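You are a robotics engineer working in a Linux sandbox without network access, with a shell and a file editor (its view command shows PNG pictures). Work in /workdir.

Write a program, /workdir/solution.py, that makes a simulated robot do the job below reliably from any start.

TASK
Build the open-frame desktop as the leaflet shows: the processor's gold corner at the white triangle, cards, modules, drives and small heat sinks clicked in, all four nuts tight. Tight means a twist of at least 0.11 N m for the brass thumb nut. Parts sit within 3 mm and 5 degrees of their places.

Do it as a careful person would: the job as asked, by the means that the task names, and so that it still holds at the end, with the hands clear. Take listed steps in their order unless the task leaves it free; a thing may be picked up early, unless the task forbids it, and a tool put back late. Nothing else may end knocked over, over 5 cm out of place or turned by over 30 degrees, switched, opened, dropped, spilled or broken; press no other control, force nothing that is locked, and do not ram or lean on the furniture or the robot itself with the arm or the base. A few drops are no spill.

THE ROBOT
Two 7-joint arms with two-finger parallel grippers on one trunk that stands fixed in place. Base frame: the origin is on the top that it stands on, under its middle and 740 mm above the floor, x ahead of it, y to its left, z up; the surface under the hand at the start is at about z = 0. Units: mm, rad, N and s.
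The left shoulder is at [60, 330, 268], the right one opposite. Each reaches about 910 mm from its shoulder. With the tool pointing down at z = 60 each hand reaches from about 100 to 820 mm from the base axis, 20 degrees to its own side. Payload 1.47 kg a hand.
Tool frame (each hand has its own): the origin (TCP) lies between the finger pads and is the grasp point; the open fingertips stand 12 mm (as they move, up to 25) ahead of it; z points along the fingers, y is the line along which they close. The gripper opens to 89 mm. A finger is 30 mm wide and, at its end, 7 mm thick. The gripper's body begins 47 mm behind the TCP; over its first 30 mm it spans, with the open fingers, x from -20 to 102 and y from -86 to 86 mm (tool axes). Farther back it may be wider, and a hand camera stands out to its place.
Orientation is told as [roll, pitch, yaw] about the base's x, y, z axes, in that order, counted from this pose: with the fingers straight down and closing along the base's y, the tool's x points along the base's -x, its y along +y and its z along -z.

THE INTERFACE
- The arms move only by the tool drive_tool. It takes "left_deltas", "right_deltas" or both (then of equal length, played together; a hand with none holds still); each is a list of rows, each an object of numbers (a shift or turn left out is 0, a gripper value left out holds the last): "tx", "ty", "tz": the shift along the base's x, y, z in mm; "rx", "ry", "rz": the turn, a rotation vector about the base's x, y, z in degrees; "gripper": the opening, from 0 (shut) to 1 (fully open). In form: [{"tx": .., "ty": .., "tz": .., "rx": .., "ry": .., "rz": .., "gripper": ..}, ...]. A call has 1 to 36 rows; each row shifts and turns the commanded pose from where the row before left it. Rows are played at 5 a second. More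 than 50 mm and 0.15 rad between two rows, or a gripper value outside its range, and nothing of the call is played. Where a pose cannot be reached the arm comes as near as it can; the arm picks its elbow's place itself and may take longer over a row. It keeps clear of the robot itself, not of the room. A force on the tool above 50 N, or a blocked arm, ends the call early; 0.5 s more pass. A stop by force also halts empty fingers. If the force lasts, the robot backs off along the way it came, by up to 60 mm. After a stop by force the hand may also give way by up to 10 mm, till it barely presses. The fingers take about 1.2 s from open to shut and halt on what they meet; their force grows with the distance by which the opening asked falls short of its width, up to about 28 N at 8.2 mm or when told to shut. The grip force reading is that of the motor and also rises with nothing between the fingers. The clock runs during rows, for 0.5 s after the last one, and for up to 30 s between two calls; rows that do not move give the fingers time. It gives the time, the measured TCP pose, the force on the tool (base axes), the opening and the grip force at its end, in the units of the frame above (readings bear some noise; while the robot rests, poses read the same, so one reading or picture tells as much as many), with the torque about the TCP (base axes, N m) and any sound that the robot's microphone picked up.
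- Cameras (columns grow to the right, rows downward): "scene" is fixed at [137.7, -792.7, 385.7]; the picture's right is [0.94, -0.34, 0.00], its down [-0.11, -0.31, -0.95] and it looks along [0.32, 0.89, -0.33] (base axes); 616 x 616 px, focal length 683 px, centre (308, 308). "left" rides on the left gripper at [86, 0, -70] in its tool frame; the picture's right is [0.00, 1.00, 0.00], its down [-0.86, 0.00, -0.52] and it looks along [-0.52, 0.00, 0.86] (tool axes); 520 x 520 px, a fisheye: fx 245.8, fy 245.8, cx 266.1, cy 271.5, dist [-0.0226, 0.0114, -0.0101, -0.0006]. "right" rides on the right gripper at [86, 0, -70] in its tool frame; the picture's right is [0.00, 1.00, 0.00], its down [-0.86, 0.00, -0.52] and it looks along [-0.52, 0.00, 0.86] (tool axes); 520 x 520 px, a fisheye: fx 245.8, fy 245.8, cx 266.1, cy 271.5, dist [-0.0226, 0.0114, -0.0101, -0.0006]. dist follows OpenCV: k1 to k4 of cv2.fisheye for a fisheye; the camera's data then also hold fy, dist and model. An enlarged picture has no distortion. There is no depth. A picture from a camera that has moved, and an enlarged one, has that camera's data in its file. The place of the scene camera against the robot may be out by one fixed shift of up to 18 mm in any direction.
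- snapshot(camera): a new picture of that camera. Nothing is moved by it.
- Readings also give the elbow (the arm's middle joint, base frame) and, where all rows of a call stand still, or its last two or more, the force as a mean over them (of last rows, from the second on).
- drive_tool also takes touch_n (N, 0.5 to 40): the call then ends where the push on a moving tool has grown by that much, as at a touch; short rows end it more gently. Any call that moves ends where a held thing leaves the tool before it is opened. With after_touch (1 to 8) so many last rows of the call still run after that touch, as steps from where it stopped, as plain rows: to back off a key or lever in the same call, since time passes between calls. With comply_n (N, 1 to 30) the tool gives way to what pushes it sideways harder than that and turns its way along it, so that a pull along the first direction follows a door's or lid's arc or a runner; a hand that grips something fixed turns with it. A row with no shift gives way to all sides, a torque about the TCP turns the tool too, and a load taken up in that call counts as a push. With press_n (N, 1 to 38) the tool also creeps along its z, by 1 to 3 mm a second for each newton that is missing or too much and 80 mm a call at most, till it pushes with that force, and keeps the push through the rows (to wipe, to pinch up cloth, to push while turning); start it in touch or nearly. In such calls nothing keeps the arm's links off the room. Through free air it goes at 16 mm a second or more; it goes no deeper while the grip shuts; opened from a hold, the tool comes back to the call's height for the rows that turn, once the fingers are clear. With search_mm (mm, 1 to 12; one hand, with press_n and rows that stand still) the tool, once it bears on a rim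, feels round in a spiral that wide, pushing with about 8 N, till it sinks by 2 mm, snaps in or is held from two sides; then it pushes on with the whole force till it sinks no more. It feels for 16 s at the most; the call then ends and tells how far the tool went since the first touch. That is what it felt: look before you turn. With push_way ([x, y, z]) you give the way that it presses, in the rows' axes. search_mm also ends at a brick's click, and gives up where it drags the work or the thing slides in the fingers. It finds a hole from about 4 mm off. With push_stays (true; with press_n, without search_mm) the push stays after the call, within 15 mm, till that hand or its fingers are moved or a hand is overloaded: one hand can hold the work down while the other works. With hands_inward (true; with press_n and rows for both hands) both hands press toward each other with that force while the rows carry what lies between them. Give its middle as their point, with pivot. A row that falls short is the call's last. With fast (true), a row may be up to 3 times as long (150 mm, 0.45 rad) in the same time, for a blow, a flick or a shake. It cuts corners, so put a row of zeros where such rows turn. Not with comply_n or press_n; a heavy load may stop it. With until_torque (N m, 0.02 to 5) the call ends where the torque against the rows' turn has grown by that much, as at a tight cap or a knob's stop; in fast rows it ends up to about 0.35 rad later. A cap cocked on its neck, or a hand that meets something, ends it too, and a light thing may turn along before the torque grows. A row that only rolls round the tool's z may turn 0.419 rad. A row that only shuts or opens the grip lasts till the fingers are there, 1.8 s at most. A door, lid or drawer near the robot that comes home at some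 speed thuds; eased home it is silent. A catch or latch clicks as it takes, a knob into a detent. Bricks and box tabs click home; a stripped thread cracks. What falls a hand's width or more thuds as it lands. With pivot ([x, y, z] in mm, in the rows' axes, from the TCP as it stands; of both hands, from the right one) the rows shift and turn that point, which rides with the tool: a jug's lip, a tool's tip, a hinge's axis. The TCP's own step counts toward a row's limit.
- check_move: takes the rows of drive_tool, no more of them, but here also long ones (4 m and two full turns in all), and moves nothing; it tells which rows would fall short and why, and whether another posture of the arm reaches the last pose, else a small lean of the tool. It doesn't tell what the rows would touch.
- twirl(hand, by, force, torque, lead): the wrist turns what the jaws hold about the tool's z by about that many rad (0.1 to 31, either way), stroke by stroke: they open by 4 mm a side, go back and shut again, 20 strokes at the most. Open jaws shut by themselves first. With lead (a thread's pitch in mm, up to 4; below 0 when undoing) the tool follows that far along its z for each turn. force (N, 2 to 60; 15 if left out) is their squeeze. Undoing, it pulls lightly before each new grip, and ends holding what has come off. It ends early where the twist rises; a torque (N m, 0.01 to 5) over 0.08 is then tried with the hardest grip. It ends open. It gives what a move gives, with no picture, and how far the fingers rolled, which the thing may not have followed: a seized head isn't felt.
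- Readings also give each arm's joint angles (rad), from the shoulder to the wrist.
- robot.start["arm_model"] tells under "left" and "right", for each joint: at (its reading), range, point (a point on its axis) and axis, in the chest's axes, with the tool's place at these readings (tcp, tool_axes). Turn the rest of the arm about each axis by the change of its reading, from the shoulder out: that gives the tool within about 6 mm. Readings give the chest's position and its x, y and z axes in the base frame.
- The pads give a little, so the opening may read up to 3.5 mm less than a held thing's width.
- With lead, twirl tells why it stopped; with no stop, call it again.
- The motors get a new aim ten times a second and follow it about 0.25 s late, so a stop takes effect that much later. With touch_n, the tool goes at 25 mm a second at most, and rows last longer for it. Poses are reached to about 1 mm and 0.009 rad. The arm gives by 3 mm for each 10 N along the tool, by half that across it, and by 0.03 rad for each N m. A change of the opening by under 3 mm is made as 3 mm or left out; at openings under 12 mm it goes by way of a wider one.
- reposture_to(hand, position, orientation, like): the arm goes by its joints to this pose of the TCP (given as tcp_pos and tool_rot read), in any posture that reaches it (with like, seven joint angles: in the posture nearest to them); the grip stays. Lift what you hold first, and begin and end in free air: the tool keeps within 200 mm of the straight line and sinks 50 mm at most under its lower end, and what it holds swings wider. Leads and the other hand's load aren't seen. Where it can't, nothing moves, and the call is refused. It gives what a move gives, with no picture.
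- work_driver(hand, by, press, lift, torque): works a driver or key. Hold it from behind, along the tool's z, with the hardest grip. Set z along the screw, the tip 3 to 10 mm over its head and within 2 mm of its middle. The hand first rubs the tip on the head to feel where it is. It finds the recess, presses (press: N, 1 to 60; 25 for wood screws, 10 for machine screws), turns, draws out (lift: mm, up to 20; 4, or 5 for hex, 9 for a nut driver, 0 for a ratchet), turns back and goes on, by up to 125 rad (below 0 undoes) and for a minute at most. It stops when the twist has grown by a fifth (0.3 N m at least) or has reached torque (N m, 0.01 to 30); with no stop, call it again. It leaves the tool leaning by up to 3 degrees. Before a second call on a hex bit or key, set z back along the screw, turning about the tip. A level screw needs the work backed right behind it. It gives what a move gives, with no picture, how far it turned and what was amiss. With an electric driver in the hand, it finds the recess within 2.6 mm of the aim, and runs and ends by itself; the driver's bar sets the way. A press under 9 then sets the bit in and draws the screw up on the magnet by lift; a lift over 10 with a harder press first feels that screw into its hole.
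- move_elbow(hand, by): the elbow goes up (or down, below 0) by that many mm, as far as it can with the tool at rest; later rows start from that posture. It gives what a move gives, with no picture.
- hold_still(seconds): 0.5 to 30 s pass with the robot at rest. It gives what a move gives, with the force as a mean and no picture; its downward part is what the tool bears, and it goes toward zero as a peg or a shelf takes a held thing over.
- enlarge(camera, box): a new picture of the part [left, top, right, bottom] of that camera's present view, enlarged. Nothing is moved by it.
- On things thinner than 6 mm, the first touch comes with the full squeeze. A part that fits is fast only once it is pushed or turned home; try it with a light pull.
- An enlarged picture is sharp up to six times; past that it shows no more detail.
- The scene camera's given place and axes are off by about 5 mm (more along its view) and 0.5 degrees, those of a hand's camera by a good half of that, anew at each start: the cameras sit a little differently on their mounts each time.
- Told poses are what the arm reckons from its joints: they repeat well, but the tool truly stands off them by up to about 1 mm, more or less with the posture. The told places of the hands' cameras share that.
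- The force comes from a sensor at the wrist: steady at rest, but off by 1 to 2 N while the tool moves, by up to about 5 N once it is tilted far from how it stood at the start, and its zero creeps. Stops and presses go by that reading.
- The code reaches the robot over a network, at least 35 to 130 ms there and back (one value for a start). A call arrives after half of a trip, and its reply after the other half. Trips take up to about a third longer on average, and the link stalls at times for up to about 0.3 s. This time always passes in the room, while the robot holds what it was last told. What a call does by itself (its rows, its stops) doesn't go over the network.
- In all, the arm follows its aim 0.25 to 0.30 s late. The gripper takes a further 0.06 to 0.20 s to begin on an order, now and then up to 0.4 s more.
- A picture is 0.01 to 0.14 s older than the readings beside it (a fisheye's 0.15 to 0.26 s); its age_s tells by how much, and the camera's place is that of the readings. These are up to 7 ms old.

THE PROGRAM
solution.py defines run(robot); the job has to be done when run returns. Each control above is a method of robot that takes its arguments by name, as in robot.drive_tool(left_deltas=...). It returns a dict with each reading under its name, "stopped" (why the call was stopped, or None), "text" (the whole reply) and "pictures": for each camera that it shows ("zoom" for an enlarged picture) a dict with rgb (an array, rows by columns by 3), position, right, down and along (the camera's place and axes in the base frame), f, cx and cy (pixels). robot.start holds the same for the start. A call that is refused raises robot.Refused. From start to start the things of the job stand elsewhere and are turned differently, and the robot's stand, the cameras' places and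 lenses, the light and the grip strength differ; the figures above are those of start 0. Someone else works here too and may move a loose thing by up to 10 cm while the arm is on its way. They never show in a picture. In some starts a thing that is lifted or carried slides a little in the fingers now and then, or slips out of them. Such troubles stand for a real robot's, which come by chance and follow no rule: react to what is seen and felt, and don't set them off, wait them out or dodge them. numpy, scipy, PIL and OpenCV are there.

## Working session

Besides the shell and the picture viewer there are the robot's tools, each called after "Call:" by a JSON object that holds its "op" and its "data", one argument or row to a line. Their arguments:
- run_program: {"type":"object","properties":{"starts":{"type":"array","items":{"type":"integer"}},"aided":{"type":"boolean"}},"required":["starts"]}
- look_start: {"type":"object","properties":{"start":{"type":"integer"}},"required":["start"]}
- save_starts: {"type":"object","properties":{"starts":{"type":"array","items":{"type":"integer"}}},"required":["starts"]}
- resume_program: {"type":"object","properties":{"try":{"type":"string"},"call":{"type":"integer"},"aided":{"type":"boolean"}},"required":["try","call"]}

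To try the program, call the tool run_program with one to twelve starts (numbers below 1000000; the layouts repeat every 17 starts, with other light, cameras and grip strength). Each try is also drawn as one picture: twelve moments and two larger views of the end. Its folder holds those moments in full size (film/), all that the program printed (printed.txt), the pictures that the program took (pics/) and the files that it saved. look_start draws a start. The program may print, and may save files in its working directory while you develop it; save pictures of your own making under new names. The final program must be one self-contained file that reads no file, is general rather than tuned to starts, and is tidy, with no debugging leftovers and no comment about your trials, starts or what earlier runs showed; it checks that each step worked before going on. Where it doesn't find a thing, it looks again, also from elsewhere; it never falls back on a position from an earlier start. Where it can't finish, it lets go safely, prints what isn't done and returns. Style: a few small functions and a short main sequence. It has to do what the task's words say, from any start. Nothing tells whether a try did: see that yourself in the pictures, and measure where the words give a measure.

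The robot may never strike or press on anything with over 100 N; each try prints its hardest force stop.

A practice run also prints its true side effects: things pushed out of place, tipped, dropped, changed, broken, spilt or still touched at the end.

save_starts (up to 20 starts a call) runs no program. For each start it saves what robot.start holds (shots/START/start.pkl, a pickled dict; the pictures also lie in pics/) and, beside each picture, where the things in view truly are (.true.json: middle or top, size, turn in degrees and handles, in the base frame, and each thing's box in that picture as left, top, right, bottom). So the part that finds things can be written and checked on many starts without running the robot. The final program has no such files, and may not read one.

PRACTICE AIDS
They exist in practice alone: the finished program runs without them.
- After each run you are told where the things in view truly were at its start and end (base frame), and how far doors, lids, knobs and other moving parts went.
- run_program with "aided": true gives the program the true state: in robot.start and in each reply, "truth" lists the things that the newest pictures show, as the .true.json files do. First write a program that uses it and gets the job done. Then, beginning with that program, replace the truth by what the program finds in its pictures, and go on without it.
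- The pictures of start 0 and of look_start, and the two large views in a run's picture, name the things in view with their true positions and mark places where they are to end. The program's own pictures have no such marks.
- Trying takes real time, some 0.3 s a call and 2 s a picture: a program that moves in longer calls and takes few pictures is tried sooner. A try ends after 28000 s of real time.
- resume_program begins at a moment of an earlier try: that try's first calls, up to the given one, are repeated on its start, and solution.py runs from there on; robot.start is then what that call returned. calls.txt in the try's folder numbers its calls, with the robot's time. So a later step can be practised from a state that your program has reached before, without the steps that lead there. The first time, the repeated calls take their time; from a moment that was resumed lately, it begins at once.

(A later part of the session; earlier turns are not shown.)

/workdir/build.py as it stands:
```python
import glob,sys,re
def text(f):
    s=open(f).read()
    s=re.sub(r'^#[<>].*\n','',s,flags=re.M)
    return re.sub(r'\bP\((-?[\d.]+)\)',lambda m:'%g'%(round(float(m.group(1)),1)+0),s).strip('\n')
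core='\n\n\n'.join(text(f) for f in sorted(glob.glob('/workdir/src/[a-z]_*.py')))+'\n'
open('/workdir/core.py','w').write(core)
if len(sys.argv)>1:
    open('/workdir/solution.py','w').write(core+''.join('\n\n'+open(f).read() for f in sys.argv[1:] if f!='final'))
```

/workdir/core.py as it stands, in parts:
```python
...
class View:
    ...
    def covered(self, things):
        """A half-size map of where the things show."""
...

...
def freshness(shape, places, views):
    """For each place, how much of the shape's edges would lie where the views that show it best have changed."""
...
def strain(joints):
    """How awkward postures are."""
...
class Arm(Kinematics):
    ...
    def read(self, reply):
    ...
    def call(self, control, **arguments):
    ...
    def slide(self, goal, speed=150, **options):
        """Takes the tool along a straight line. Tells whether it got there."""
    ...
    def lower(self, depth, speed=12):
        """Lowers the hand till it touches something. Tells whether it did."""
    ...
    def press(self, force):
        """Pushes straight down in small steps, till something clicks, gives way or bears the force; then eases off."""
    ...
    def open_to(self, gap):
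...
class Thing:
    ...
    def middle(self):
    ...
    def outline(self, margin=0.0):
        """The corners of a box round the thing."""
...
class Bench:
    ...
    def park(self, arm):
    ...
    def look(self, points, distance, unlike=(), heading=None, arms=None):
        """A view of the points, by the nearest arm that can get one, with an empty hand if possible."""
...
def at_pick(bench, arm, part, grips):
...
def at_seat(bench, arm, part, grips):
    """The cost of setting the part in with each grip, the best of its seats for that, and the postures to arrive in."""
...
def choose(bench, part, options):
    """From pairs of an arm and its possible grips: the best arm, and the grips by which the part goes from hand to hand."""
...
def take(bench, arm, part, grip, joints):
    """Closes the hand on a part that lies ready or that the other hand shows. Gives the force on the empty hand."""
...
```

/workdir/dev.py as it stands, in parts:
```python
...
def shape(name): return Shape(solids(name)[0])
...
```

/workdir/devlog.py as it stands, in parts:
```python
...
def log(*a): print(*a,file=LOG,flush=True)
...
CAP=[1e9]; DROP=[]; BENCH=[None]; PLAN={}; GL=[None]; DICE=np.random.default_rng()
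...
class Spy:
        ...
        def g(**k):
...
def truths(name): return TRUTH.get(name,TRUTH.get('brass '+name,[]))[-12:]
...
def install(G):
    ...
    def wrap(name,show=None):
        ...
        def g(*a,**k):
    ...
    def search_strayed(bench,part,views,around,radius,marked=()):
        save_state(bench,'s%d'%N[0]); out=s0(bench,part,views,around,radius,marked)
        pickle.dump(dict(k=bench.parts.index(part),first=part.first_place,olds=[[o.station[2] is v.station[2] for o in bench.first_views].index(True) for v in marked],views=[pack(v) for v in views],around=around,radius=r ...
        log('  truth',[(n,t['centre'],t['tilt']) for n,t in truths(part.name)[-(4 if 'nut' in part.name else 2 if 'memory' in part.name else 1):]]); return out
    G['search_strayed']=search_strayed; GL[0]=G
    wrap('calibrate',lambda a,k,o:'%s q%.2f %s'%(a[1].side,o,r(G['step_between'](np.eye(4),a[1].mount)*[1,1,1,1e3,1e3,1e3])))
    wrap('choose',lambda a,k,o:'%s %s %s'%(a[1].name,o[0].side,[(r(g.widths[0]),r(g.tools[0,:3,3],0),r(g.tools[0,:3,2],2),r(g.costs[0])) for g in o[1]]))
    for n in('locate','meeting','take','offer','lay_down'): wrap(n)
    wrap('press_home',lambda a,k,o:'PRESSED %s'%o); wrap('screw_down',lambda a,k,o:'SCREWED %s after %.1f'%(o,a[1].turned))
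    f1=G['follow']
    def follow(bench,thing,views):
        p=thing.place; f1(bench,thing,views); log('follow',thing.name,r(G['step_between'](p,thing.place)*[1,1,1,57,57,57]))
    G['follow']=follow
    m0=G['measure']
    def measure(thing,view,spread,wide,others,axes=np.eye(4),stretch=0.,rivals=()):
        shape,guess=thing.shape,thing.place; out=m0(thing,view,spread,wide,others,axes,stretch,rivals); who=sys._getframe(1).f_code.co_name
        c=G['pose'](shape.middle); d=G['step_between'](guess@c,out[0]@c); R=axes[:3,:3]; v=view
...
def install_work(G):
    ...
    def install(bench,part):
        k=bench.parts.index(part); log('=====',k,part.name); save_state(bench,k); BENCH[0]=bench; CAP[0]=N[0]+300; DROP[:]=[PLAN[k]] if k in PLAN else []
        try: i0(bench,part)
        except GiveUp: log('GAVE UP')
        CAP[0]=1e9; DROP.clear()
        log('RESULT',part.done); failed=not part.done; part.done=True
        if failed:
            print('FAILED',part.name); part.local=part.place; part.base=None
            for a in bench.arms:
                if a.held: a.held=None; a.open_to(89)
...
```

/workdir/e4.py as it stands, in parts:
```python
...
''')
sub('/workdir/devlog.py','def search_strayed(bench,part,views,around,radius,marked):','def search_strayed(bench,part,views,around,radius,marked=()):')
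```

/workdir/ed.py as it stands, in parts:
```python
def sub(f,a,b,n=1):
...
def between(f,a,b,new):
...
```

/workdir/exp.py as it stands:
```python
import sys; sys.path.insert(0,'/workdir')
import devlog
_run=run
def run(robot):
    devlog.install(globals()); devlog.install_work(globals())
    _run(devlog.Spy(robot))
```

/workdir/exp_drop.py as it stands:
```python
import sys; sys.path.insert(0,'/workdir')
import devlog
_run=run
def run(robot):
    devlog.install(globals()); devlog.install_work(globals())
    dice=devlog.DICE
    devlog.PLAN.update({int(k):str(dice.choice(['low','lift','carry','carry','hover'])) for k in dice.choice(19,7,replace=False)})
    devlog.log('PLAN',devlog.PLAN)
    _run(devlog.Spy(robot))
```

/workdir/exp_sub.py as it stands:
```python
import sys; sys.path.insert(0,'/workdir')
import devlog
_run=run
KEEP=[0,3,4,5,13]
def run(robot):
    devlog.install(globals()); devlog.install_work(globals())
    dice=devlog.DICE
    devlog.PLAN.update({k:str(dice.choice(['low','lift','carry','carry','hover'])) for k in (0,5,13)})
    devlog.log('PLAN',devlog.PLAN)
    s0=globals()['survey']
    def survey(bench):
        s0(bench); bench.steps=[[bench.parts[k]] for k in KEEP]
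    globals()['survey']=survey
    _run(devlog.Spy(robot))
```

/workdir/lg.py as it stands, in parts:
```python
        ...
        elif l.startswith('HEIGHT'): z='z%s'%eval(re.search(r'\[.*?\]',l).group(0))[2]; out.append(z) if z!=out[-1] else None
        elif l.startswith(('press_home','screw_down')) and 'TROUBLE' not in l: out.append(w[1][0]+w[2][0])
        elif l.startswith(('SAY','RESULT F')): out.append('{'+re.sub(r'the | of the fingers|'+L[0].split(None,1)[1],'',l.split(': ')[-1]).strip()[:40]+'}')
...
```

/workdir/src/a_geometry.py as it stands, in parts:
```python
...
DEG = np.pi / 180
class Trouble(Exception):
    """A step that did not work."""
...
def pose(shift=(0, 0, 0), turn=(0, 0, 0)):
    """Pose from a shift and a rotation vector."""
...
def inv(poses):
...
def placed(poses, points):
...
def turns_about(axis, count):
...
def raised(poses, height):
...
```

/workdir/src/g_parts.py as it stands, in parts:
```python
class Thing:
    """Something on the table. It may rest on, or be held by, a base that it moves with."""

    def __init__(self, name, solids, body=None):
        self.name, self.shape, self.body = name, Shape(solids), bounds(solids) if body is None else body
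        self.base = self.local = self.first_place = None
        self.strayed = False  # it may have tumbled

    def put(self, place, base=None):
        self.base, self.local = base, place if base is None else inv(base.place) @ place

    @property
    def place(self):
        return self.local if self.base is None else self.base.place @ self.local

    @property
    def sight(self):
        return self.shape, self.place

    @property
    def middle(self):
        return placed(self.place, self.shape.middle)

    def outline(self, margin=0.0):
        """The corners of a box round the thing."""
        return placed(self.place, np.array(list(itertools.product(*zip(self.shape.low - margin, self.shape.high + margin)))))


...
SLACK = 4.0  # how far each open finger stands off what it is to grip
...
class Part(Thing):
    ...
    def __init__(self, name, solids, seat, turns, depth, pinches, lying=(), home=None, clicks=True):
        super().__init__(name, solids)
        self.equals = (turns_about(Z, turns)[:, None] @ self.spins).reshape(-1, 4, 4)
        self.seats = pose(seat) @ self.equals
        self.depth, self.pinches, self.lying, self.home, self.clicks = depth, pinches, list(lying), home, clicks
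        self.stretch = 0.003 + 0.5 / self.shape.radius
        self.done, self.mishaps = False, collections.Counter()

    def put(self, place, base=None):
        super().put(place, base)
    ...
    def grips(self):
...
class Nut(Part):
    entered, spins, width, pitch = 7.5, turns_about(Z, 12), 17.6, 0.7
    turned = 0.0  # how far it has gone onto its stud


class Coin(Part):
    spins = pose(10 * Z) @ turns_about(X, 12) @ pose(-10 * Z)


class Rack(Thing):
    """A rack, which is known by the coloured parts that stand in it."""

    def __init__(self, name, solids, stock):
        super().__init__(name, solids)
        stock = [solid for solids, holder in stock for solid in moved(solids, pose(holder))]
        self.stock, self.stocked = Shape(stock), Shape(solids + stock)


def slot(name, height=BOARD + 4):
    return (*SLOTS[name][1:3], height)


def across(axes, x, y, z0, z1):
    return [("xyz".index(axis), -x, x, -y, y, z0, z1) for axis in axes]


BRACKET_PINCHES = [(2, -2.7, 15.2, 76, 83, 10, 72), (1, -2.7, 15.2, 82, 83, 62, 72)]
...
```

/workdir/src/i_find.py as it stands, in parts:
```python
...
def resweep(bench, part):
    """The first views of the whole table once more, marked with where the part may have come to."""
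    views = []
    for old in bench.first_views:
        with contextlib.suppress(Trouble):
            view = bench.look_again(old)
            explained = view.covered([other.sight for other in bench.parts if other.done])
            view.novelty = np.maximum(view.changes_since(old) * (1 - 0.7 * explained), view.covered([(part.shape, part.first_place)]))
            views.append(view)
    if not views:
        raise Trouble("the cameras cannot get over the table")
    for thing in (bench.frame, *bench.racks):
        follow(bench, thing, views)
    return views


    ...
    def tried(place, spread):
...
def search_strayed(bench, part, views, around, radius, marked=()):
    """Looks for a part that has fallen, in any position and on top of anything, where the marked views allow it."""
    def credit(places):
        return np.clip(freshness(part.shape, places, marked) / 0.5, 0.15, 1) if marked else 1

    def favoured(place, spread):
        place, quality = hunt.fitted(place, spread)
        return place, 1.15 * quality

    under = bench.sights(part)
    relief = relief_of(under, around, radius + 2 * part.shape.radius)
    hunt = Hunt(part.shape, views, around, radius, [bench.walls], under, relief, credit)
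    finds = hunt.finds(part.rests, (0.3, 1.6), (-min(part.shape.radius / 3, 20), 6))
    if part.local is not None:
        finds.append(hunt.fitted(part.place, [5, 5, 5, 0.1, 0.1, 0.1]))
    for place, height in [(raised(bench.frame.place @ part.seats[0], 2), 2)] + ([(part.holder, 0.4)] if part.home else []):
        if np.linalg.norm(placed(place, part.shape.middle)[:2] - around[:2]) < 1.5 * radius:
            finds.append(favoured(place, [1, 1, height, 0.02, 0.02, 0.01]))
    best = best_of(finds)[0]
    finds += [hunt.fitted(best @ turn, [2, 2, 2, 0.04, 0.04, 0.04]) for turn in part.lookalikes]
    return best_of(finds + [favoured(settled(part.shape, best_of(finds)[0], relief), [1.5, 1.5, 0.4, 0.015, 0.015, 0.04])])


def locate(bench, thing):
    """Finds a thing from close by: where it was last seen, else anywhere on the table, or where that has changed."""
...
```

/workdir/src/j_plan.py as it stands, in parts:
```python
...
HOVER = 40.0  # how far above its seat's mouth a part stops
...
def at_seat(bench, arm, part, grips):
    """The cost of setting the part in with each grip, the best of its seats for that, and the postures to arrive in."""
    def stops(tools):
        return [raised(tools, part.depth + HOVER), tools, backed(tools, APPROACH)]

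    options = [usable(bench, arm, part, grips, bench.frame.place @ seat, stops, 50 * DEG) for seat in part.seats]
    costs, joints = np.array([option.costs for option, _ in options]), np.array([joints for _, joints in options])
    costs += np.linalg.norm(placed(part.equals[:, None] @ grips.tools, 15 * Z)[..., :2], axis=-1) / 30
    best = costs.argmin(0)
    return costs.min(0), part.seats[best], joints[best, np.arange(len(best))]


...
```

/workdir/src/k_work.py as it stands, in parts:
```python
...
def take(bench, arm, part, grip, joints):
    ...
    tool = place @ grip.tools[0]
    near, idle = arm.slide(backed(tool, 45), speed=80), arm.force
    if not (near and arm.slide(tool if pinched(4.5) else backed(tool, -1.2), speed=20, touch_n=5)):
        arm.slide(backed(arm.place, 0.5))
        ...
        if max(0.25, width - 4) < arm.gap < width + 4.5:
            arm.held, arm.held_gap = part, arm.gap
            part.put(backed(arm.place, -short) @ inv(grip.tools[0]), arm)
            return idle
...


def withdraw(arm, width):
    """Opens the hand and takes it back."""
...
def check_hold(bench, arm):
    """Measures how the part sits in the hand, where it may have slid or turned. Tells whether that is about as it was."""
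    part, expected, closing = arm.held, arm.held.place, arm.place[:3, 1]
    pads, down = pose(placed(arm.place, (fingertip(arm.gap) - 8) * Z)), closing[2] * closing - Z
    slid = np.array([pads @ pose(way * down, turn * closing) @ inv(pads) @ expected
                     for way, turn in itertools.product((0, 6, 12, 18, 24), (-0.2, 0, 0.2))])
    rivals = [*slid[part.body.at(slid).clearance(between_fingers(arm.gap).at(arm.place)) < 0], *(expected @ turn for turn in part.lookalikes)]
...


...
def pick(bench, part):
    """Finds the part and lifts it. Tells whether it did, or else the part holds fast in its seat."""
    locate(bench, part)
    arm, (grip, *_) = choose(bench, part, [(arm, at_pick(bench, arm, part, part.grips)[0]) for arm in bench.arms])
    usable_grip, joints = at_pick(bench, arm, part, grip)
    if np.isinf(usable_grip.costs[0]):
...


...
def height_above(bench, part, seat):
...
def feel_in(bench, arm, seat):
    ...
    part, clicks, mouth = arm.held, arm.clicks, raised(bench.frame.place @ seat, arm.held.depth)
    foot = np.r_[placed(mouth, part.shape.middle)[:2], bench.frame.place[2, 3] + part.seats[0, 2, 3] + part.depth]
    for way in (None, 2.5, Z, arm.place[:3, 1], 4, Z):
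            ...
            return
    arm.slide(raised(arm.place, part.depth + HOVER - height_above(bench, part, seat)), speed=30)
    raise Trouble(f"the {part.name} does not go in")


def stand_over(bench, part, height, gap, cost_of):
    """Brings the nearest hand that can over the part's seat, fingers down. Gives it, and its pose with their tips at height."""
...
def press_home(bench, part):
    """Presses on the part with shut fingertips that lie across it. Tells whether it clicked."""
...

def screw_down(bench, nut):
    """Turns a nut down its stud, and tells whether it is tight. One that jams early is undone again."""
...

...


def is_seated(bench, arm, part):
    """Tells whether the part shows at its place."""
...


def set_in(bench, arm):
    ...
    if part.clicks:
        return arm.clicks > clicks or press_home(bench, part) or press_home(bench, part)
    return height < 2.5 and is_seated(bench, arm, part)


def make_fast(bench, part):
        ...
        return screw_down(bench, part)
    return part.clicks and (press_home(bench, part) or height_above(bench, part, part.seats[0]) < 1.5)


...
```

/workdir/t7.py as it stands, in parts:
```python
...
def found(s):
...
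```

```bash
cd /workdir; cat > e5.py <<'E'
from ed import *
K='src/k_work.py'; G='src/g_parts.py'
between(K,'def screw_down(','def is_seated(','''def roll_home(bench, coin):
    """Rolls a coin cell that stands loose in its socket on by steps, and presses after each. Tells whether it clicked."""
    def cost_of(arm, tools, joints):
        return np.where(np.abs(tools[:, 0, 1]) > 0.99, strain(joints), np.inf)

    arm, upright = stand_over(bench, coin, 13, 3 + 2 * SLACK, cost_of)
    before, after = (pose(coin.middle, way * 12 * DEG * upright[:3, 1]) @ pose(-coin.middle) @ upright for way in (-1, 1))
    clicks = arm.clicks
    for _ in range(22):
        if arm.clicks > clicks or not arm.slide(before, speed=25, touch_n=5):
            break
        arm.open_to(0)
        if not 2 < arm.gap < 5:
            break
        arm.slide(raised(after, 4), speed=25, touch_n=8)
        arm.lower(5)
        arm.press(30)
        arm.open_to(3 + 2 * SLACK)
    withdraw(arm, 3)
    return arm.clicks > clicks


def click_in(bench, part):
    """Makes a part click that stands in its seat. Tells whether it did."""
    return press_home(bench, part) or (roll_home if isinstance(part, Coin) else press_home)(bench, part)


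def turn_nut(arm, nut, lowest, way):
    """Turns a nut by one stroke, in the middle of the wrist's range, where the elbow keeps still. Tells what stopped it."""
    height = max(0.5, 3.5 - nut.turned * nut.pitch / (2 * np.pi))
    if not arm.slide(raised(lowest, height) @ pose(turn=-way * nut.stroke / 2 * Z), speed=25, touch_n=5):
        return "a touch"
    reply = arm.call("twirl", hand=arm.side, by=way * nut.stroke, lead=way * nut.pitch, torque=0.16)
    nut.turned += way * max(0.5, abs(reply.get("fingers rolled", 0)))
    return reply["stopped"] or ""


def screw_down(bench, nut):
    """Turns a nut down its stud, and tells whether it is tight. One that jams early is undone again."""
    arm, lowest = stand_over(bench, nut, 3.5, nut.width + 2 * SLACK, lambda arm, tools, joints: strain(joints) + np.abs(joints[:, 6]))
    stop = ""
    while nut.turned < 64 and (not stop or "too hard" in stop):
        stop = turn_nut(arm, nut, lowest, 1)
    jammed = "torque" in stop and nut.turned < 24
    while jammed and nut.turned > -3 and not turn_nut(arm, nut, lowest, -1):
        pass
    withdraw(arm, nut.width)
    return "torque" in stop and not jammed


''')
sub(K,"return arm.clicks > clicks or press_home(bench, part) or press_home(bench, part)","return arm.clicks > clicks or click_in(bench, part)")
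sub(K,"return part.clicks and (press_home(bench, part) or height_above(bench, part, part.seats[0]) < 1.5)","return part.clicks and (press_home(bench, part) or height_above(bench, part, part.seats[0]) < 1.5)")
sub(K,'''    part, expected, closing = arm.held, arm.held.place, arm.place[:3, 1]
''','''    part, expected, closing = arm.held, arm.held.place, arm.place[:3, 1]
    if part.hidden_by(arm):
        return True
''')
sub(K,'''            return
    arm.slide(raised(arm.place, part.depth + HOVER - height_above(bench, part, seat)), speed=30)
    raise Trouble(f"the {part.name} does not go in")
''','''            return
    if not part.hidden_by(arm):
        arm.slide(raised(arm.place, part.depth + HOVER - height_above(bench, part, seat)), speed=30)
        raise Trouble(f"the {part.name} does not go in")
''')
sub(K,'''            arm.held, arm.held_gap = part, arm.gap
''','''            arm.held, arm.held_gap, part.tried = part, arm.gap, []
''')
sub(K,'''    locate(bench, part)
    arm, (grip''','''    locate(bench, part)
    part.tried.append(part.middle)
    arm, (grip''')
sub(G,'''        self.equals = (turns_about(Z, turns)[:, None] @ self.spins).reshape(-1, 4, 4)
        self.seats = pose(seat) @ self.equals
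''','''        self.seat, self.equals = pose(seat), (self.spins[:, None] @ turns_about(Z, turns)).reshape(-1, 4, 4)
''')
sub(G,'''        self.done, self.mishaps = False, collections.Counter()
''','''        self.done, self.mishaps = False, collections.Counter()
        self.tried = []  # where it has been reached for in vain
''')
sub(G,'''    @property
    def entered(self):''','''    def hidden_by(self, arm):
        """Tells whether too little of the part shows between the fingers to measure it there."""
        return False

    @property
    def seats(self):
        return self.seat @ self.equals

    @property
    def entered(self):''')
sub(G,'''entered, spins, width, pitch = 7.5, turns_about(Z, 12), 17.6, 0.7''','''entered, spins, width, pitch, stroke = 7.5, turns_about(Z, 12), 17.6, 0.7, 150 * DEG''')
between(G,'class Coin(Part):','class Rack(','''class Coin(Part):
    """It clicks in only with its own top up, which no picture tells. In its holder it has rolled against the slot's end."""
    spins = pose(10 * Z) @ turns_about(X, 12) @ pose(-10 * Z)

    def put(self, place, base=None):
        shift = placed(inv(self.holder) @ place, self.shape.middle) - self.shape.middle
        super().put(self.holder @ pose(shift) if base is None and np.linalg.norm(shift) < 4 else place, base)

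    def hidden_by(self, arm):
        return arm.gap < 10

    @property
    def seats(self):
        return super().seats[:None if self.strayed else 2]

    @property
    def holder(self):
        return super().holder @ pose(10 * Z, 6 * DEG * X) @ pose(-10 * Z)


''')
sub('src/j_plan.py','placed(part.equals[:, None] @ grips.tools, 15 * Z)','placed(inv(part.seat) @ part.seats[:, None] @ grips.tools, 15 * Z)')
I='src/i_find.py'
sub(I,'''            explained = view.covered([other.sight for other in bench.parts if other.done])
''','''            explained = view.covered([(other.shape, place) for other in bench.parts if other.done for place in (other.place, other.first_place)])
''')
sub(I,'''        return np.clip(freshness(part.shape, places, marked) / 0.5, 0.15, 1) if marked else 1
''','''        letdowns = sum(np.linalg.norm((placed(places, part.shape.middle) - tried)[..., :2], axis=-1) < 20 for tried in part.tried)
        fresh = np.clip(freshness(part.shape, places, marked) / 0.5, 0.15, 1) if marked else 1
        return fresh * 0.65 ** (letdowns * (radius > 50))
''')
E
python3 e5.py; sed -i 's/part\.seats\[0\]/part.seat/g; s/part\.seats\[0, 2, 3\]/part.seat[2, 3]/' src/*.py; grep -n "seats\|\.rolling\|\.equals" src/*.py | cut -c1-170; grep -n "def turns_about" -A4 src/a_geometry.py
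```

```text
src/d_arm.py:60:        self.rolling = np.eye(7)[6] * (self.axes[6] @ self.tcp[:3, 2]).round()  # the joints' change as the tool rolls
src/d_arm.py:113:        joints[..., 6] = turn_of(inv(self.tool(joints)) @ tools)[..., 2] * self.rolling[6]
src/g_parts.py:88:        self.equals = (turns_about(Z, turns)[:, None] @ self.spins).reshape(-1, 4, 4)
src/g_parts.py:89:        self.seats = pose(seat) @ self.equals
src/g_parts.py:123:            if all((turned(self.equals, rest[2, :3]) @ known[2, :3]).max() < 0.99 for known in rests):
src/g_parts.py:132:            same = any(np.allclose(turn[:3, :3], (known @ equal)[:3, :3], atol=0.01) for known in turns for equal in self.equals)
src/i_find.py:79:    finds.append(hunt.finds([UPRIGHT], [0.15 * on_rack], (0, 9 * on_rack), np.pi if on_rack else np.pi / len(part.seats))[0])
src/j_plan.py:36:    """The cost of setting the part in with each grip, the best of its seats for that, and the postures to arrive in."""
src/j_plan.py:40:    options = [usable(bench, arm, part, grips, bench.frame.place @ seat, stops, 50 * DEG) for seat in part.seats]
src/j_plan.py:42:    costs += np.linalg.norm(placed(part.equals[:, None] @ grips.tools, 15 * Z)[..., :2], axis=-1) / 30
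src/j_plan.py:44:    return costs.min(0), part.seats[best], joints[best, np.arange(len(best))]
src/k_work.py:81:    return any(part.is_near(raised(bench.frame.place @ seat, 2), 4, 0.3) for seat in part.seats)
src/k_work.py:223:        return strain(joints) + np.abs(joints[:, 6] + np.pi / 2 * arm.rolling[6])
src/k_work.py:228:        arm.slide(arm.aim @ pose(turn=(roll - arm.joints[6]) * arm.rolling[6] / 2 * Z))
82:def turns_about(axis, count):
83-    return pose(turn=np.arange(count)[:, None] * 2 * np.pi / count * axis)
84-
85-
86-def raised(poses, height):Traceback (most recent call last):
  File "/workdir/e5.py", line 3, in <module>
    between(K,'def screw_down(','def is_seated(','''def roll_home(bench, coin):
    ~~~~~~~^^^^^^^^^^^^^^^^^^^^^^^^^^^^^^^^^^^^^^^^^^^^^^^^^^^^^^^^^^^^^^^^^^^^
        """Rolls a coin cell that stands loose in its socket on by steps, and presses after each. Tells whether it clicked."""
        ^^^^^^^^^^^^^^^^^^^^^^^^^^^^^^^^^^^^^^^^^^^^^^^^^^^^^^^^^^^^^^^^^^^^^^^^^^^^^^^^^^^^^^^^^^^^^^^^^^^^^^^^^^^^^^^^^^^^^^
    ...<47 lines>...
    
    
    ''')
    ^^^^
  File "/workdir/ed.py", line 6, in between
    s=open(f).read(); i=s.index(a); j=len(s) if b is None else s.index(b,i+1); open(f,'w').write(s[:i]+new+s[j:])
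      ~~~~^^^
FileNotFoundError: [Errno 2] No such file or directory: '/workdir/src/src/k_work.py'
```

```bash
cd /workdir; export OMP_NUM_THREADS=1 OPENBLAS_NUM_THREADS=1; sed -i "s#'src/#'#g; s/part\.seats\[0\]/part.seat/g" e5.py; python3 e5.py; python3 build.py; python3 -c "import core"; cat t7.py; grep -n "part\.seat\b" src/*.py | cut -c1-150
```

```text
from off import *
import time,sys
def g(p,place,grip): t=place@grip.tools[0]; return 'w%.0f l%.0f'%(grip.widths[0],np.arccos(-t[2,2].clip(-1,1))/DEG)
def found(s):
    B,_=surveyed(s)
    for p,l in zip(B.parts,pickle.load(open(f'data/found{s}.pkl','rb'))): p.local=l
    B.unknown = Boxes.of([(195, 400, -40, 200, 0, 60)]).at(B.racks[0].place)
    return B
if __name__=='__main__':
  cache={}
  for s in map(int,sys.argv[2:]):
    B=found(s); o=[]; t00=time.time()
    for p in [p for step in B.steps for p in sorted(step,key=lambda p:is_blocked(B,p))]:
        if p.name in cache: p.grips=cache[p.name]
        if p.local is not None and (sys.argv[1]=='all' or any(k in p.name for k in sys.argv[1].split(','))):
            t0=time.time(); cache[p.name]=G=p.grips; d=''
            try:
                arm,ch=choose(B,p,[(a,at_pick(B,a,p,G)[0]) for a in B.arms]); grip=ch[0]; d=arm.side[0].upper()+g(p,p.place,grip)+' c%.1f'%grip.costs[0]
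                while len(ch)>1:
                    arm.held=p; p.base=arm; p.local=inv(grip.tools[0]); meeting(B,arm,p,ch[1]); arm.held=None; arm=arm.other; arm.held=p; p.base=arm; p.local=inv(ch[1].tools[0])
                    ch[1].costs[:]=0; arm,ch=choose(B,p,[(arm,ch[1])]); grip=ch[0]; d+='>'+arm.side[0].upper()+'w%.0f'%grip.widths[0]
                    if len(d)>40: break
                c,seat,_=at_seat(B,arm,p,grip); d+=' %s c%.1f'%(g(p,seat[0],grip).split()[1],c[0])
            except Trouble as e: d+='FAIL '+str(e)[:12]
            for a in B.arms: a.held=None
            o.append('%s[%s]'%(p.name.split()[-1 if 'nut' in p.name or 'cooler' in p.name else 0][:3],d))
        p.put(B.frame.place@p.seats[0],B.frame)
    print(s,*o,'%.0fs'%(time.time()-t00),flush=True)
src/i_find.py:101:    for place, height in [(raised(bench.frame.place @ part.seat, 2), 2)] + ([(part.holder, 0.4)] if part.home else []):
src/j_plan.py:42:    costs += np.linalg.norm(placed(inv(part.seat) @ part.seats[:, None] @ grips.tools, 15 * Z)[..., :2], axis=-1) / 30
src/k_work.py:179:    foot = np.r_[placed(mouth, part.shape.middle)[:2], bench.frame.place[2, 3] + part.seat[2, 3] + part.depth]
src/k_work.py:195:    tools = part.seat @ downward((height + fingertip(gap)) * Z, np.arange(0, 360, 15) * DEG)
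src/k_work.py:203:            check_frame(bench, arm, part.seat)
src/k_work.py:309:    return part.clicks and (press_home(bench, part) or height_above(bench, part, part.seat) < 1.5)
```

```bash
cd /workdir; export OMP_NUM_THREADS=1 OPENBLAS_NUM_THREADS=1; cat >> devlog.py <<'E'
def final(spy):
    b=BENCH[0]; N0=N[0]
    if b is None or not TRUTH: return
    CAP[0]=1e9
    try: b.look(b.frame.outline(),420)
    except Exception: pass
    spy.snapshot(camera='scene'); out=[]; fy=truths('computer frame')[-1][1]['yaw']
    for name,L in TRUTH.items():
        for t in {tuple(t['centre']):t for n,t in L if n==L[-1][0]}.values():
            dy=(t['yaw']-fy+45)%90-45
            if np.linalg.norm(np.array(t['centre'])[:2]-b.frame.middle[:2])<200 and (t['tilt']>1 or abs(dy)>1.5): out.append('%s t%d y%d'%(name.split()[0][:6],t['tilt'],dy))
    print('ASKEW',*out); log('ASKEW',*out)
E
python3 - <<'E'
for f in('exp.py','exp_drop.py','exp_sub.py'):
    s=open('/workdir/'+f).read().replace("_run(devlog.Spy(robot))","spy=devlog.Spy(robot); _run(spy); devlog.final(spy)"); open('/workdir/'+f,'w').write(s)
s=open('/workdir/exp_sub.py').read().replace('KEEP=[0,3,4,5,13]','KEEP=[13,3,4,5]').replace('for k in (0,5,13)','for k in ()')
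s=s.replace("    globals()['survey']=survey","""        if bench.frame.place[1,3]>160:
            coin=bench.parts[13]; locate(bench,coin)
            arm,(grip,*_)=choose(bench,coin,[(a,at_pick(bench,a,coin,coin.grips)[0]) for a in bench.arms])
            _,joints=at_pick(bench,arm,coin,grip); bench.park(arm.other); take(bench,arm,coin,grip,joints[0]); arm.held=None; c=coin.middle; coin.put(coin.place)
            for _ in range(4):
                home=arm.aim; ax=home[:3,1]; deg=14
                arm.open_to(11); arm.slide(pose(c,-deg/2*DEG*ax)@pose(-c)@home); arm.open_to(0); arm.slide(pose(c,deg/2*DEG*ax)@pose(-c)@home); arm.open_to(11); arm.slide(home)
            withdraw(arm,3)
    globals()['survey']=survey""")
open('/workdir/exp_sub.py','w').write(s)
s=open('/workdir/devlog.py').read().replace("wrap('press_home',","wrap('roll_home',lambda a,k,o:'ROLLED %s'%o); wrap('press_home',").replace("CAP[0]=N[0]+300","CAP[0]=N[0]+600"); open('/workdir/devlog.py','w').write(s)
s=open('/workdir/lg.py').read().replace("('press_home','screw_down')","('press_home','screw_down','roll_home')"); open('/workdir/lg.py','w').write(s)
E
python3 - <<'E'
import sys; sys.argv=['t7','coin']
from t7 import *
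for s in range(17):
    B=found(s); p=B.parts[13]
    for q in B.parts[:13]: q.put(B.frame.place@q.seat,B.frame)
    p.put(p.place)
    if s: p.grips=G
    G=p.grips
    arm,ch=choose(B,p,[(a,at_pick(B,a,p,G)[0]) for a in B.arms]); c,seat,_=at_seat(B,arm,p,ch[-1])
    print(s,p.base is not None,arm.side,len(ch),g(p,p.place,ch[0]),g(p,seat[0],ch[-1]),ch[0].tools[0,:3,3].round(0),c.round(1))
E
python3 build.py exp_sub.py; python3 -c "import solution"
```

```text
0 True left 1 w3 l6 w3 l0 [ 0.  0. 38.] [2.7]
1 True left 1 w3 l6 w3 l0 [ 0.  0. 38.] [2.7]
2 True left 1 w3 l6 w3 l0 [ 0.  0. 38.] [2.7]
3 True left 1 w3 l6 w3 l0 [ 0.  0. 38.] [2.7]
4 True left 1 w3 l6 w3 l0 [ 0.  0. 38.] [2.7]
5 True right 1 w3 l6 w3 l0 [ 0.  0. 38.] [2.8]
6 True left 1 w3 l6 w3 l0 [ 0.  0. 38.] [2.7]
7 True right 1 w3 l6 w3 l0 [ 0.  0. 38.] [2.8]
8 True left 1 w3 l36 w3 l30 [ 0.  1. 40.] [7.]
9 True right 1 w3 l6 w3 l0 [ 0.  0. 38.] [2.8]
10 True right 1 w3 l6 w3 l0 [ 0.  0. 38.] [2.7]
11 True right 1 w3 l6 w3 l0 [ 0.  0. 38.] [2.8]
12 True left 1 w3 l6 w3 l0 [ 0.  0. 38.] [2.7]
13 True right 1 w3 l6 w3 l0 [ 0.  0. 38.] [2.7]
14 True right 1 w3 l6 w3 l0 [ 0.  0. 38.] [2.9]
15 True left 1 w3 l6 w3 l0 [ 0.  0. 38.] [2.6]
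16 True left 1 w3 l6 w3 l0 [ 0.  0. 38.] [2.7]
```

Call:
{"op": "run_program", "data": {
  "starts": [39,42,44],
  "aided": true
}}

```text
start 39: the program ran to its end; ended at 1520 s after 892 calls; force stops 0; side effects: none; picture: runs/022_start39/film.png
truly, at the start (base frame, mm): computer frame middle [296.0, 230.0, 40.0], turned -87.0 degrees; processor middle [447.0, -81.0, 20.0], turned -87.0 degrees; processor cooler middle [336.0, -149.0, 13.0], turned -86.0 degrees; cooler fan middle [133.0, -199.0, 8.0], turned 121.0 degrees; network card middle [470.0, 629.0, 44.0], turned -90.0 degrees; graphics card middle [454.0, 582.0, 44.0], turned -91.0 degrees; memory stick middle [455.0, 535.0, 26.0], turned -90.0 degrees; memory stick middle [455.0, 491.0, 26.0], turned -90.0 degrees; teal disk drive middle [540.0, -208.0, 61.0], turned -87.0 degrees; orange disk drive middle [495.0, -210.0, 61.0], turned -87.0 degrees; purple disk drive middle [450.0, -213.0, 61.0], turned -87.0 degrees; power module middle [576.0, -150.0, 10.0], turned 43.0 degrees; flash module middle [522.0, -87.0, 30.0], turned -87.0 degrees; coin cell middle [519.0, -42.0, 18.0], turned -87.0 degrees; chipset heat sink middle [249.0, -253.0, 7.0], turned 57.0 degrees; regulator heat sink middle [369.0, -252.0, 8.0], turned -147.0 degrees
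truly, at the end (base frame, mm): computer frame middle [296.0, 230.0, 40.0], turned -87.0 degrees; processor middle [448.0, -81.0, 20.0], turned -87.0 degrees; processor cooler middle [320.0, 234.0, 42.0], turned -87.0 degrees; cooler fan middle [321.0, 233.0, 62.0], turned 93.0 degrees; network card middle [470.0, 629.0, 44.0], turned -90.0 degrees; graphics card middle [454.0, 582.0, 44.0], turned -91.0 degrees; memory stick middle [455.0, 535.0, 26.0], turned -90.0 degrees; memory stick middle [455.0, 491.0, 26.0], turned -90.0 degrees; teal disk drive middle [540.0, -208.0, 61.0], turned -87.0 degrees; orange disk drive middle [495.0, -210.0, 61.0], turned -87.0 degrees; purple disk drive middle [450.0, -213.0, 61.0], turned -87.0 degrees; power module middle [577.0, -150.0, 10.0], turned 44.0 degrees; flash module middle [523.0, -86.0, 30.0], turned -87.0 degrees; coin cell middle [206.0, 385.0, 23.0], turned -126.0 degrees; chipset heat sink middle [249.0, -253.0, 7.0], turned 57.0 degrees; regulator heat sink middle [369.0, -252.0, 8.0], turned -147.0 degrees
coin cell: the coin cell is not home
coin cell: no grip gets the coin cell into its place
coin cell: the fingers missed the coin cell
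coin cell: the coin cell is not home
coin cell: no grip gets the coin cell into its place
FAILED coin cell
Not done: processor, chipset heat sink, regulator heat sink, thumb nut, thumb nut, thumb nut, memory stick, memory stick, power module, flash module, network card, graphics card, orange disk drive, teal disk drive, purple disk drive
ASKEW coin t90 y-39

start 42: the program ran to its end; ended at 1055 s after 531 calls; force stops 0; side effects: none; picture: runs/022_start42/film.png
truly, at the start (base frame, mm): computer frame middle [376.0, 218.0, 40.0], turned -93.0 degrees; processor middle [505.0, -57.0, 20.0], turned -101.0 degrees; processor cooler middle [129.0, -163.0, 13.0], turned -44.0 degrees; cooler fan middle [136.0, 76.0, 8.0], turned 162.0 degrees; network card middle [138.0, 582.0, 13.0], turned 118.0 degrees; graphics card middle [239.0, 561.0, 44.0], turned -62.0 degrees; memory stick middle [262.0, 520.0, 26.0], turned -62.0 degrees; memory stick middle [283.0, 481.0, 26.0], turned -62.0 degrees; teal disk drive middle [563.0, -203.0, 61.0], turned -101.0 degrees; orange disk drive middle [519.0, -194.0, 61.0], turned -101.0 degrees; purple disk drive middle [474.0, -186.0, 61.0], turned -101.0 degrees; power module middle [563.0, -125.0, 29.0], turned -101.0 degrees; flash module middle [577.0, -82.0, 30.0], turned -101.0 degrees; coin cell middle [584.0, -37.0, 18.0], turned -101.0 degrees; chipset heat sink middle [397.0, -201.0, 7.0], turned 23.0 degrees; regulator heat sink middle [268.0, -181.0, 8.0], turned 108.0 degrees
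truly, at the end (base frame, mm): computer frame middle [376.0, 218.0, 40.0], turned -93.0 degrees; processor middle [503.0, -58.0, 20.0], turned -101.0 degrees; processor cooler middle [401.0, 220.0, 42.0], turned -93.0 degrees; cooler fan middle [401.0, 219.0, 62.0], turned 177.0 degrees; network card middle [138.0, 582.0, 13.0], turned 118.0 degrees; graphics card middle [239.0, 561.0, 44.0], turned -62.0 degrees; memory stick middle [262.0, 520.0, 26.0], turned -62.0 degrees; memory stick middle [283.0, 481.0, 26.0], turned -62.0 degrees; teal disk drive middle [562.0, -203.0, 61.0], turned -101.0 degrees; orange disk drive middle [518.0, -195.0, 61.0], turned -101.0 degrees; purple disk drive middle [474.0, -187.0, 61.0], turned -101.0 degrees; power module middle [562.0, -125.0, 29.0], turned -101.0 degrees; flash module middle [575.0, -82.0, 30.0], turned -101.0 degrees; coin cell middle [296.0, 364.0, 34.0], turned -92.0 degrees; chipset heat sink middle [397.0, -201.0, 7.0], turned 23.0 degrees; regulator heat sink middle [268.0, -181.0, 8.0], turned 108.0 degrees
coin cell: the coin cell slipped out of the fingers
cooler fan: stopped (right hand): the held thing left the tool; the commanded pose is now the measured one
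cooler fan: the cooler fan slipped out of the fingers
Not done: processor, chipset heat sink, regulator heat sink, thumb nut, thumb nut, thumb nut, memory stick, memory stick, power module, flash module, network card, graphics card, orange disk drive, teal disk drive, purple disk drive
ASKEW coin t6 y1

start 44: the program ran to its end; ended at 666 s after 282 calls; force stops 0; side effects: none; picture: runs/022_start44/film.png
truly, at the start (base frame, mm): computer frame middle [299.0, 92.0, 40.0], turned -3.0 degrees; processor middle [426.0, -243.0, 20.0], turned -87.0 degrees; processor cooler middle [338.0, -158.0, 13.0], turned -78.0 degrees; cooler fan middle [470.0, -129.0, 8.0], turned -90.0 degrees; network card middle [427.0, 446.0, 44.0], turned -90.0 degrees; graphics card middle [412.0, 399.0, 44.0], turned -90.0 degrees; memory stick middle [413.0, 351.0, 26.0], turned -90.0 degrees; memory stick middle [413.0, 307.0, 26.0], turned -90.0 degrees; teal disk drive middle [518.0, -370.0, 61.0], turned -87.0 degrees; orange disk drive middle [473.0, -373.0, 61.0], turned -87.0 degrees; purple disk drive middle [428.0, -375.0, 61.0], turned -87.0 degrees; power module middle [499.0, -294.0, 29.0], turned -87.0 degrees; flash module middle [501.0, -249.0, 30.0], turned -87.0 degrees; coin cell middle [498.0, -204.0, 18.0], turned -87.0 degrees; chipset heat sink middle [186.0, -388.0, 7.0], turned -4.0 degrees; regulator heat sink middle [309.0, -335.0, 11.0], turned -63.0 degrees
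truly, at the end (base frame, mm): computer frame middle [298.0, 92.0, 40.0], turned -3.0 degrees; processor middle [426.0, -243.0, 20.0], turned -87.0 degrees; processor cooler middle [296.0, 117.0, 42.0], turned -3.0 degrees; cooler fan middle [297.0, 117.0, 62.0], turned -3.0 degrees; network card middle [427.0, 446.0, 44.0], turned -90.0 degrees; graphics card middle [412.0, 399.0, 44.0], turned -90.0 degrees; memory stick middle [413.0, 351.0, 26.0], turned -90.0 degrees; memory stick middle [413.0, 307.0, 26.0], turned -90.0 degrees; teal disk drive middle [518.0, -370.0, 61.0], turned -87.0 degrees; orange disk drive middle [473.0, -372.0, 61.0], turned -87.0 degrees; purple disk drive middle [428.0, -375.0, 61.0], turned -87.0 degrees; power module middle [499.0, -294.0, 29.0], turned -87.0 degrees; flash module middle [501.0, -249.0, 30.0], turned -87.0 degrees; coin cell middle [152.0, 12.0, 34.0], turned -3.0 degrees; chipset heat sink middle [186.0, -388.0, 7.0], turned -4.0 degrees; regulator heat sink middle [309.0, -335.0, 11.0], turned -63.0 degrees
Not done: processor, chipset heat sink, regulator heat sink, thumb nut, thumb nut, thumb nut, memory stick, memory stick, power module, flash module, network card, graphics card, orange disk drive, teal disk drive, purple disk drive
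ASKEW
```

```bash
cd /workdir; python3 lg.py 022 | cut -c1-900
```

```text
## 022_start39
13 coin c @129 S22q.30e1 R[3.2] T.58:1.0 f.54:1.0 f.53:0.5 z9.5 z-0.7 z-1.4 f.26:1.5 PF f.55:1.2 RF {is not home} S600q.77e521 S22q.38e518 {no grip gets  into its place} S600q.44e2 S22q.17e2 S600q.45e2 S22q.18e2 S600q.00e530 S22q.51e532 R[3.2] T.36:0.3 {fingers missed} S600q.48e2 S22q.21e2 S600q.45e2 S22q.23e2 L[3.2] T.37:1.3 f.57:0.9 f.52:0.3 z8.9 z7.4 ~ z-2.7 z-4.6 f.29:1.7 !598 t883 dri 0.94, -0.05, 1.13, -0.23] E [120.0, -58.0, 373.0] PF f.52:1.4 RF {is not home} S600q.84e2 S22q.63e1 {no grip gets  into its place} GAVEUP {RESULT False}
3 process @730 S22q.76e1 L[60.0] T.74:1.8 h.69:1.1 h.64:0.3 f.27:0.4 h.64:0.2 f.26:0.4 z52.9 z-2.1 z-2.4 s.65:1.3
4 cooler  @769 S22q.61e1 L[60.0] T.45:2.1 h.50:0.9 h.49:4.4 f.27:0.4 h.45:0.2 f.23:0.2 z26.9 z-2.7 s.35:3.0
5 thumb n @807 S22q.90 R[17.6] T.53:0.3 h.62:0.8 h.43:0.2 f.23:1.3 h.32:0.3 f.28:0.9 z12.5 z4.0 ~ z3.7 f.24:0.3 ST {processor, chipset heat sink, regulator }
## 022_start42
13 coin c @132 S22q.44e1 L[3.2] T.55:1.4 !152 t266 drild thing left the tool; the commanded pose is no'} {slipped out} S600q.62e3 S22q.59e1 L[3.2] T.74:1.2 f.53:1.2 f.53:0.3 z9.3 z-1.1 z-5.1 f.22:0.2 PF f.55:0.3 <snap> RT
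3 process @288 S22q.67e1 R[60.0] T.63:0.2 h.53:0.9 h.59:0.5 f.34:1.0 h.58:0.5 f.28:0.2 z52.6 z-2.9 s.50:1.8
4 cooler  @329 S22q.62e1 R[60.0] T.46:1.8 h.42:0.6 !351 t567 reptool; the commanded pose is now the measured one'} !offer TROUBLe tool; the commanded pose is now the measured one {held thing left tool; commanded pose is } {slipped out} S600q.55e2 S22q.69e1 R[60.0] T.46:1.7 h.43:0.6 h.49:0.3 f.29:1.5 h.46:0.2 f.27:0.5 z27.2 z-2.4 z-2.3 s.40:0.5
5 thumb n @447 S22q.91 R[17.6] T.32:0.5 h.31:0.6 h.51:0.2 f.29:1.1 h.47:0.1 f.27:0.1 z11.9 z3.6 ~ z3.2 f.30:0.6 ST {processor, chipset heat sink, regulator }
## 022_start44
13 coin c @92 S22q.35e1 R[3.2] T.61:0.9 f.41:0.3 f.37:0.4 z8.6 z2.0 <snap> z-1.1
3 process @120 S22q.75e1 L[60.0] T.60:1.3 h.55:0.5 h.52:0.5 f.33:0.9 h.50:0.3 f.27:0.2 z53.5 z-2.3 z-2.4 s.51:1.0
4 cooler  @158 S22q.54e1 R[60.0] T.42:0.3 h.46:0.4 h.43:1.0 f.32:1.0 h.43:0.3 f.34:0.3 z27.5 z-3.2 z-3.3 s.33:2.0
5 thumb n @197 S22q.86 L[17.6] T.62:1.4 h.61:0.9 h.49:0.8 f.26:0.9 h.54:0.5 f.27:0.6 z11.9 z4.3 ~ z3.4 f.27:1.3 ST {processor, chipset heat sink, regulator }
```

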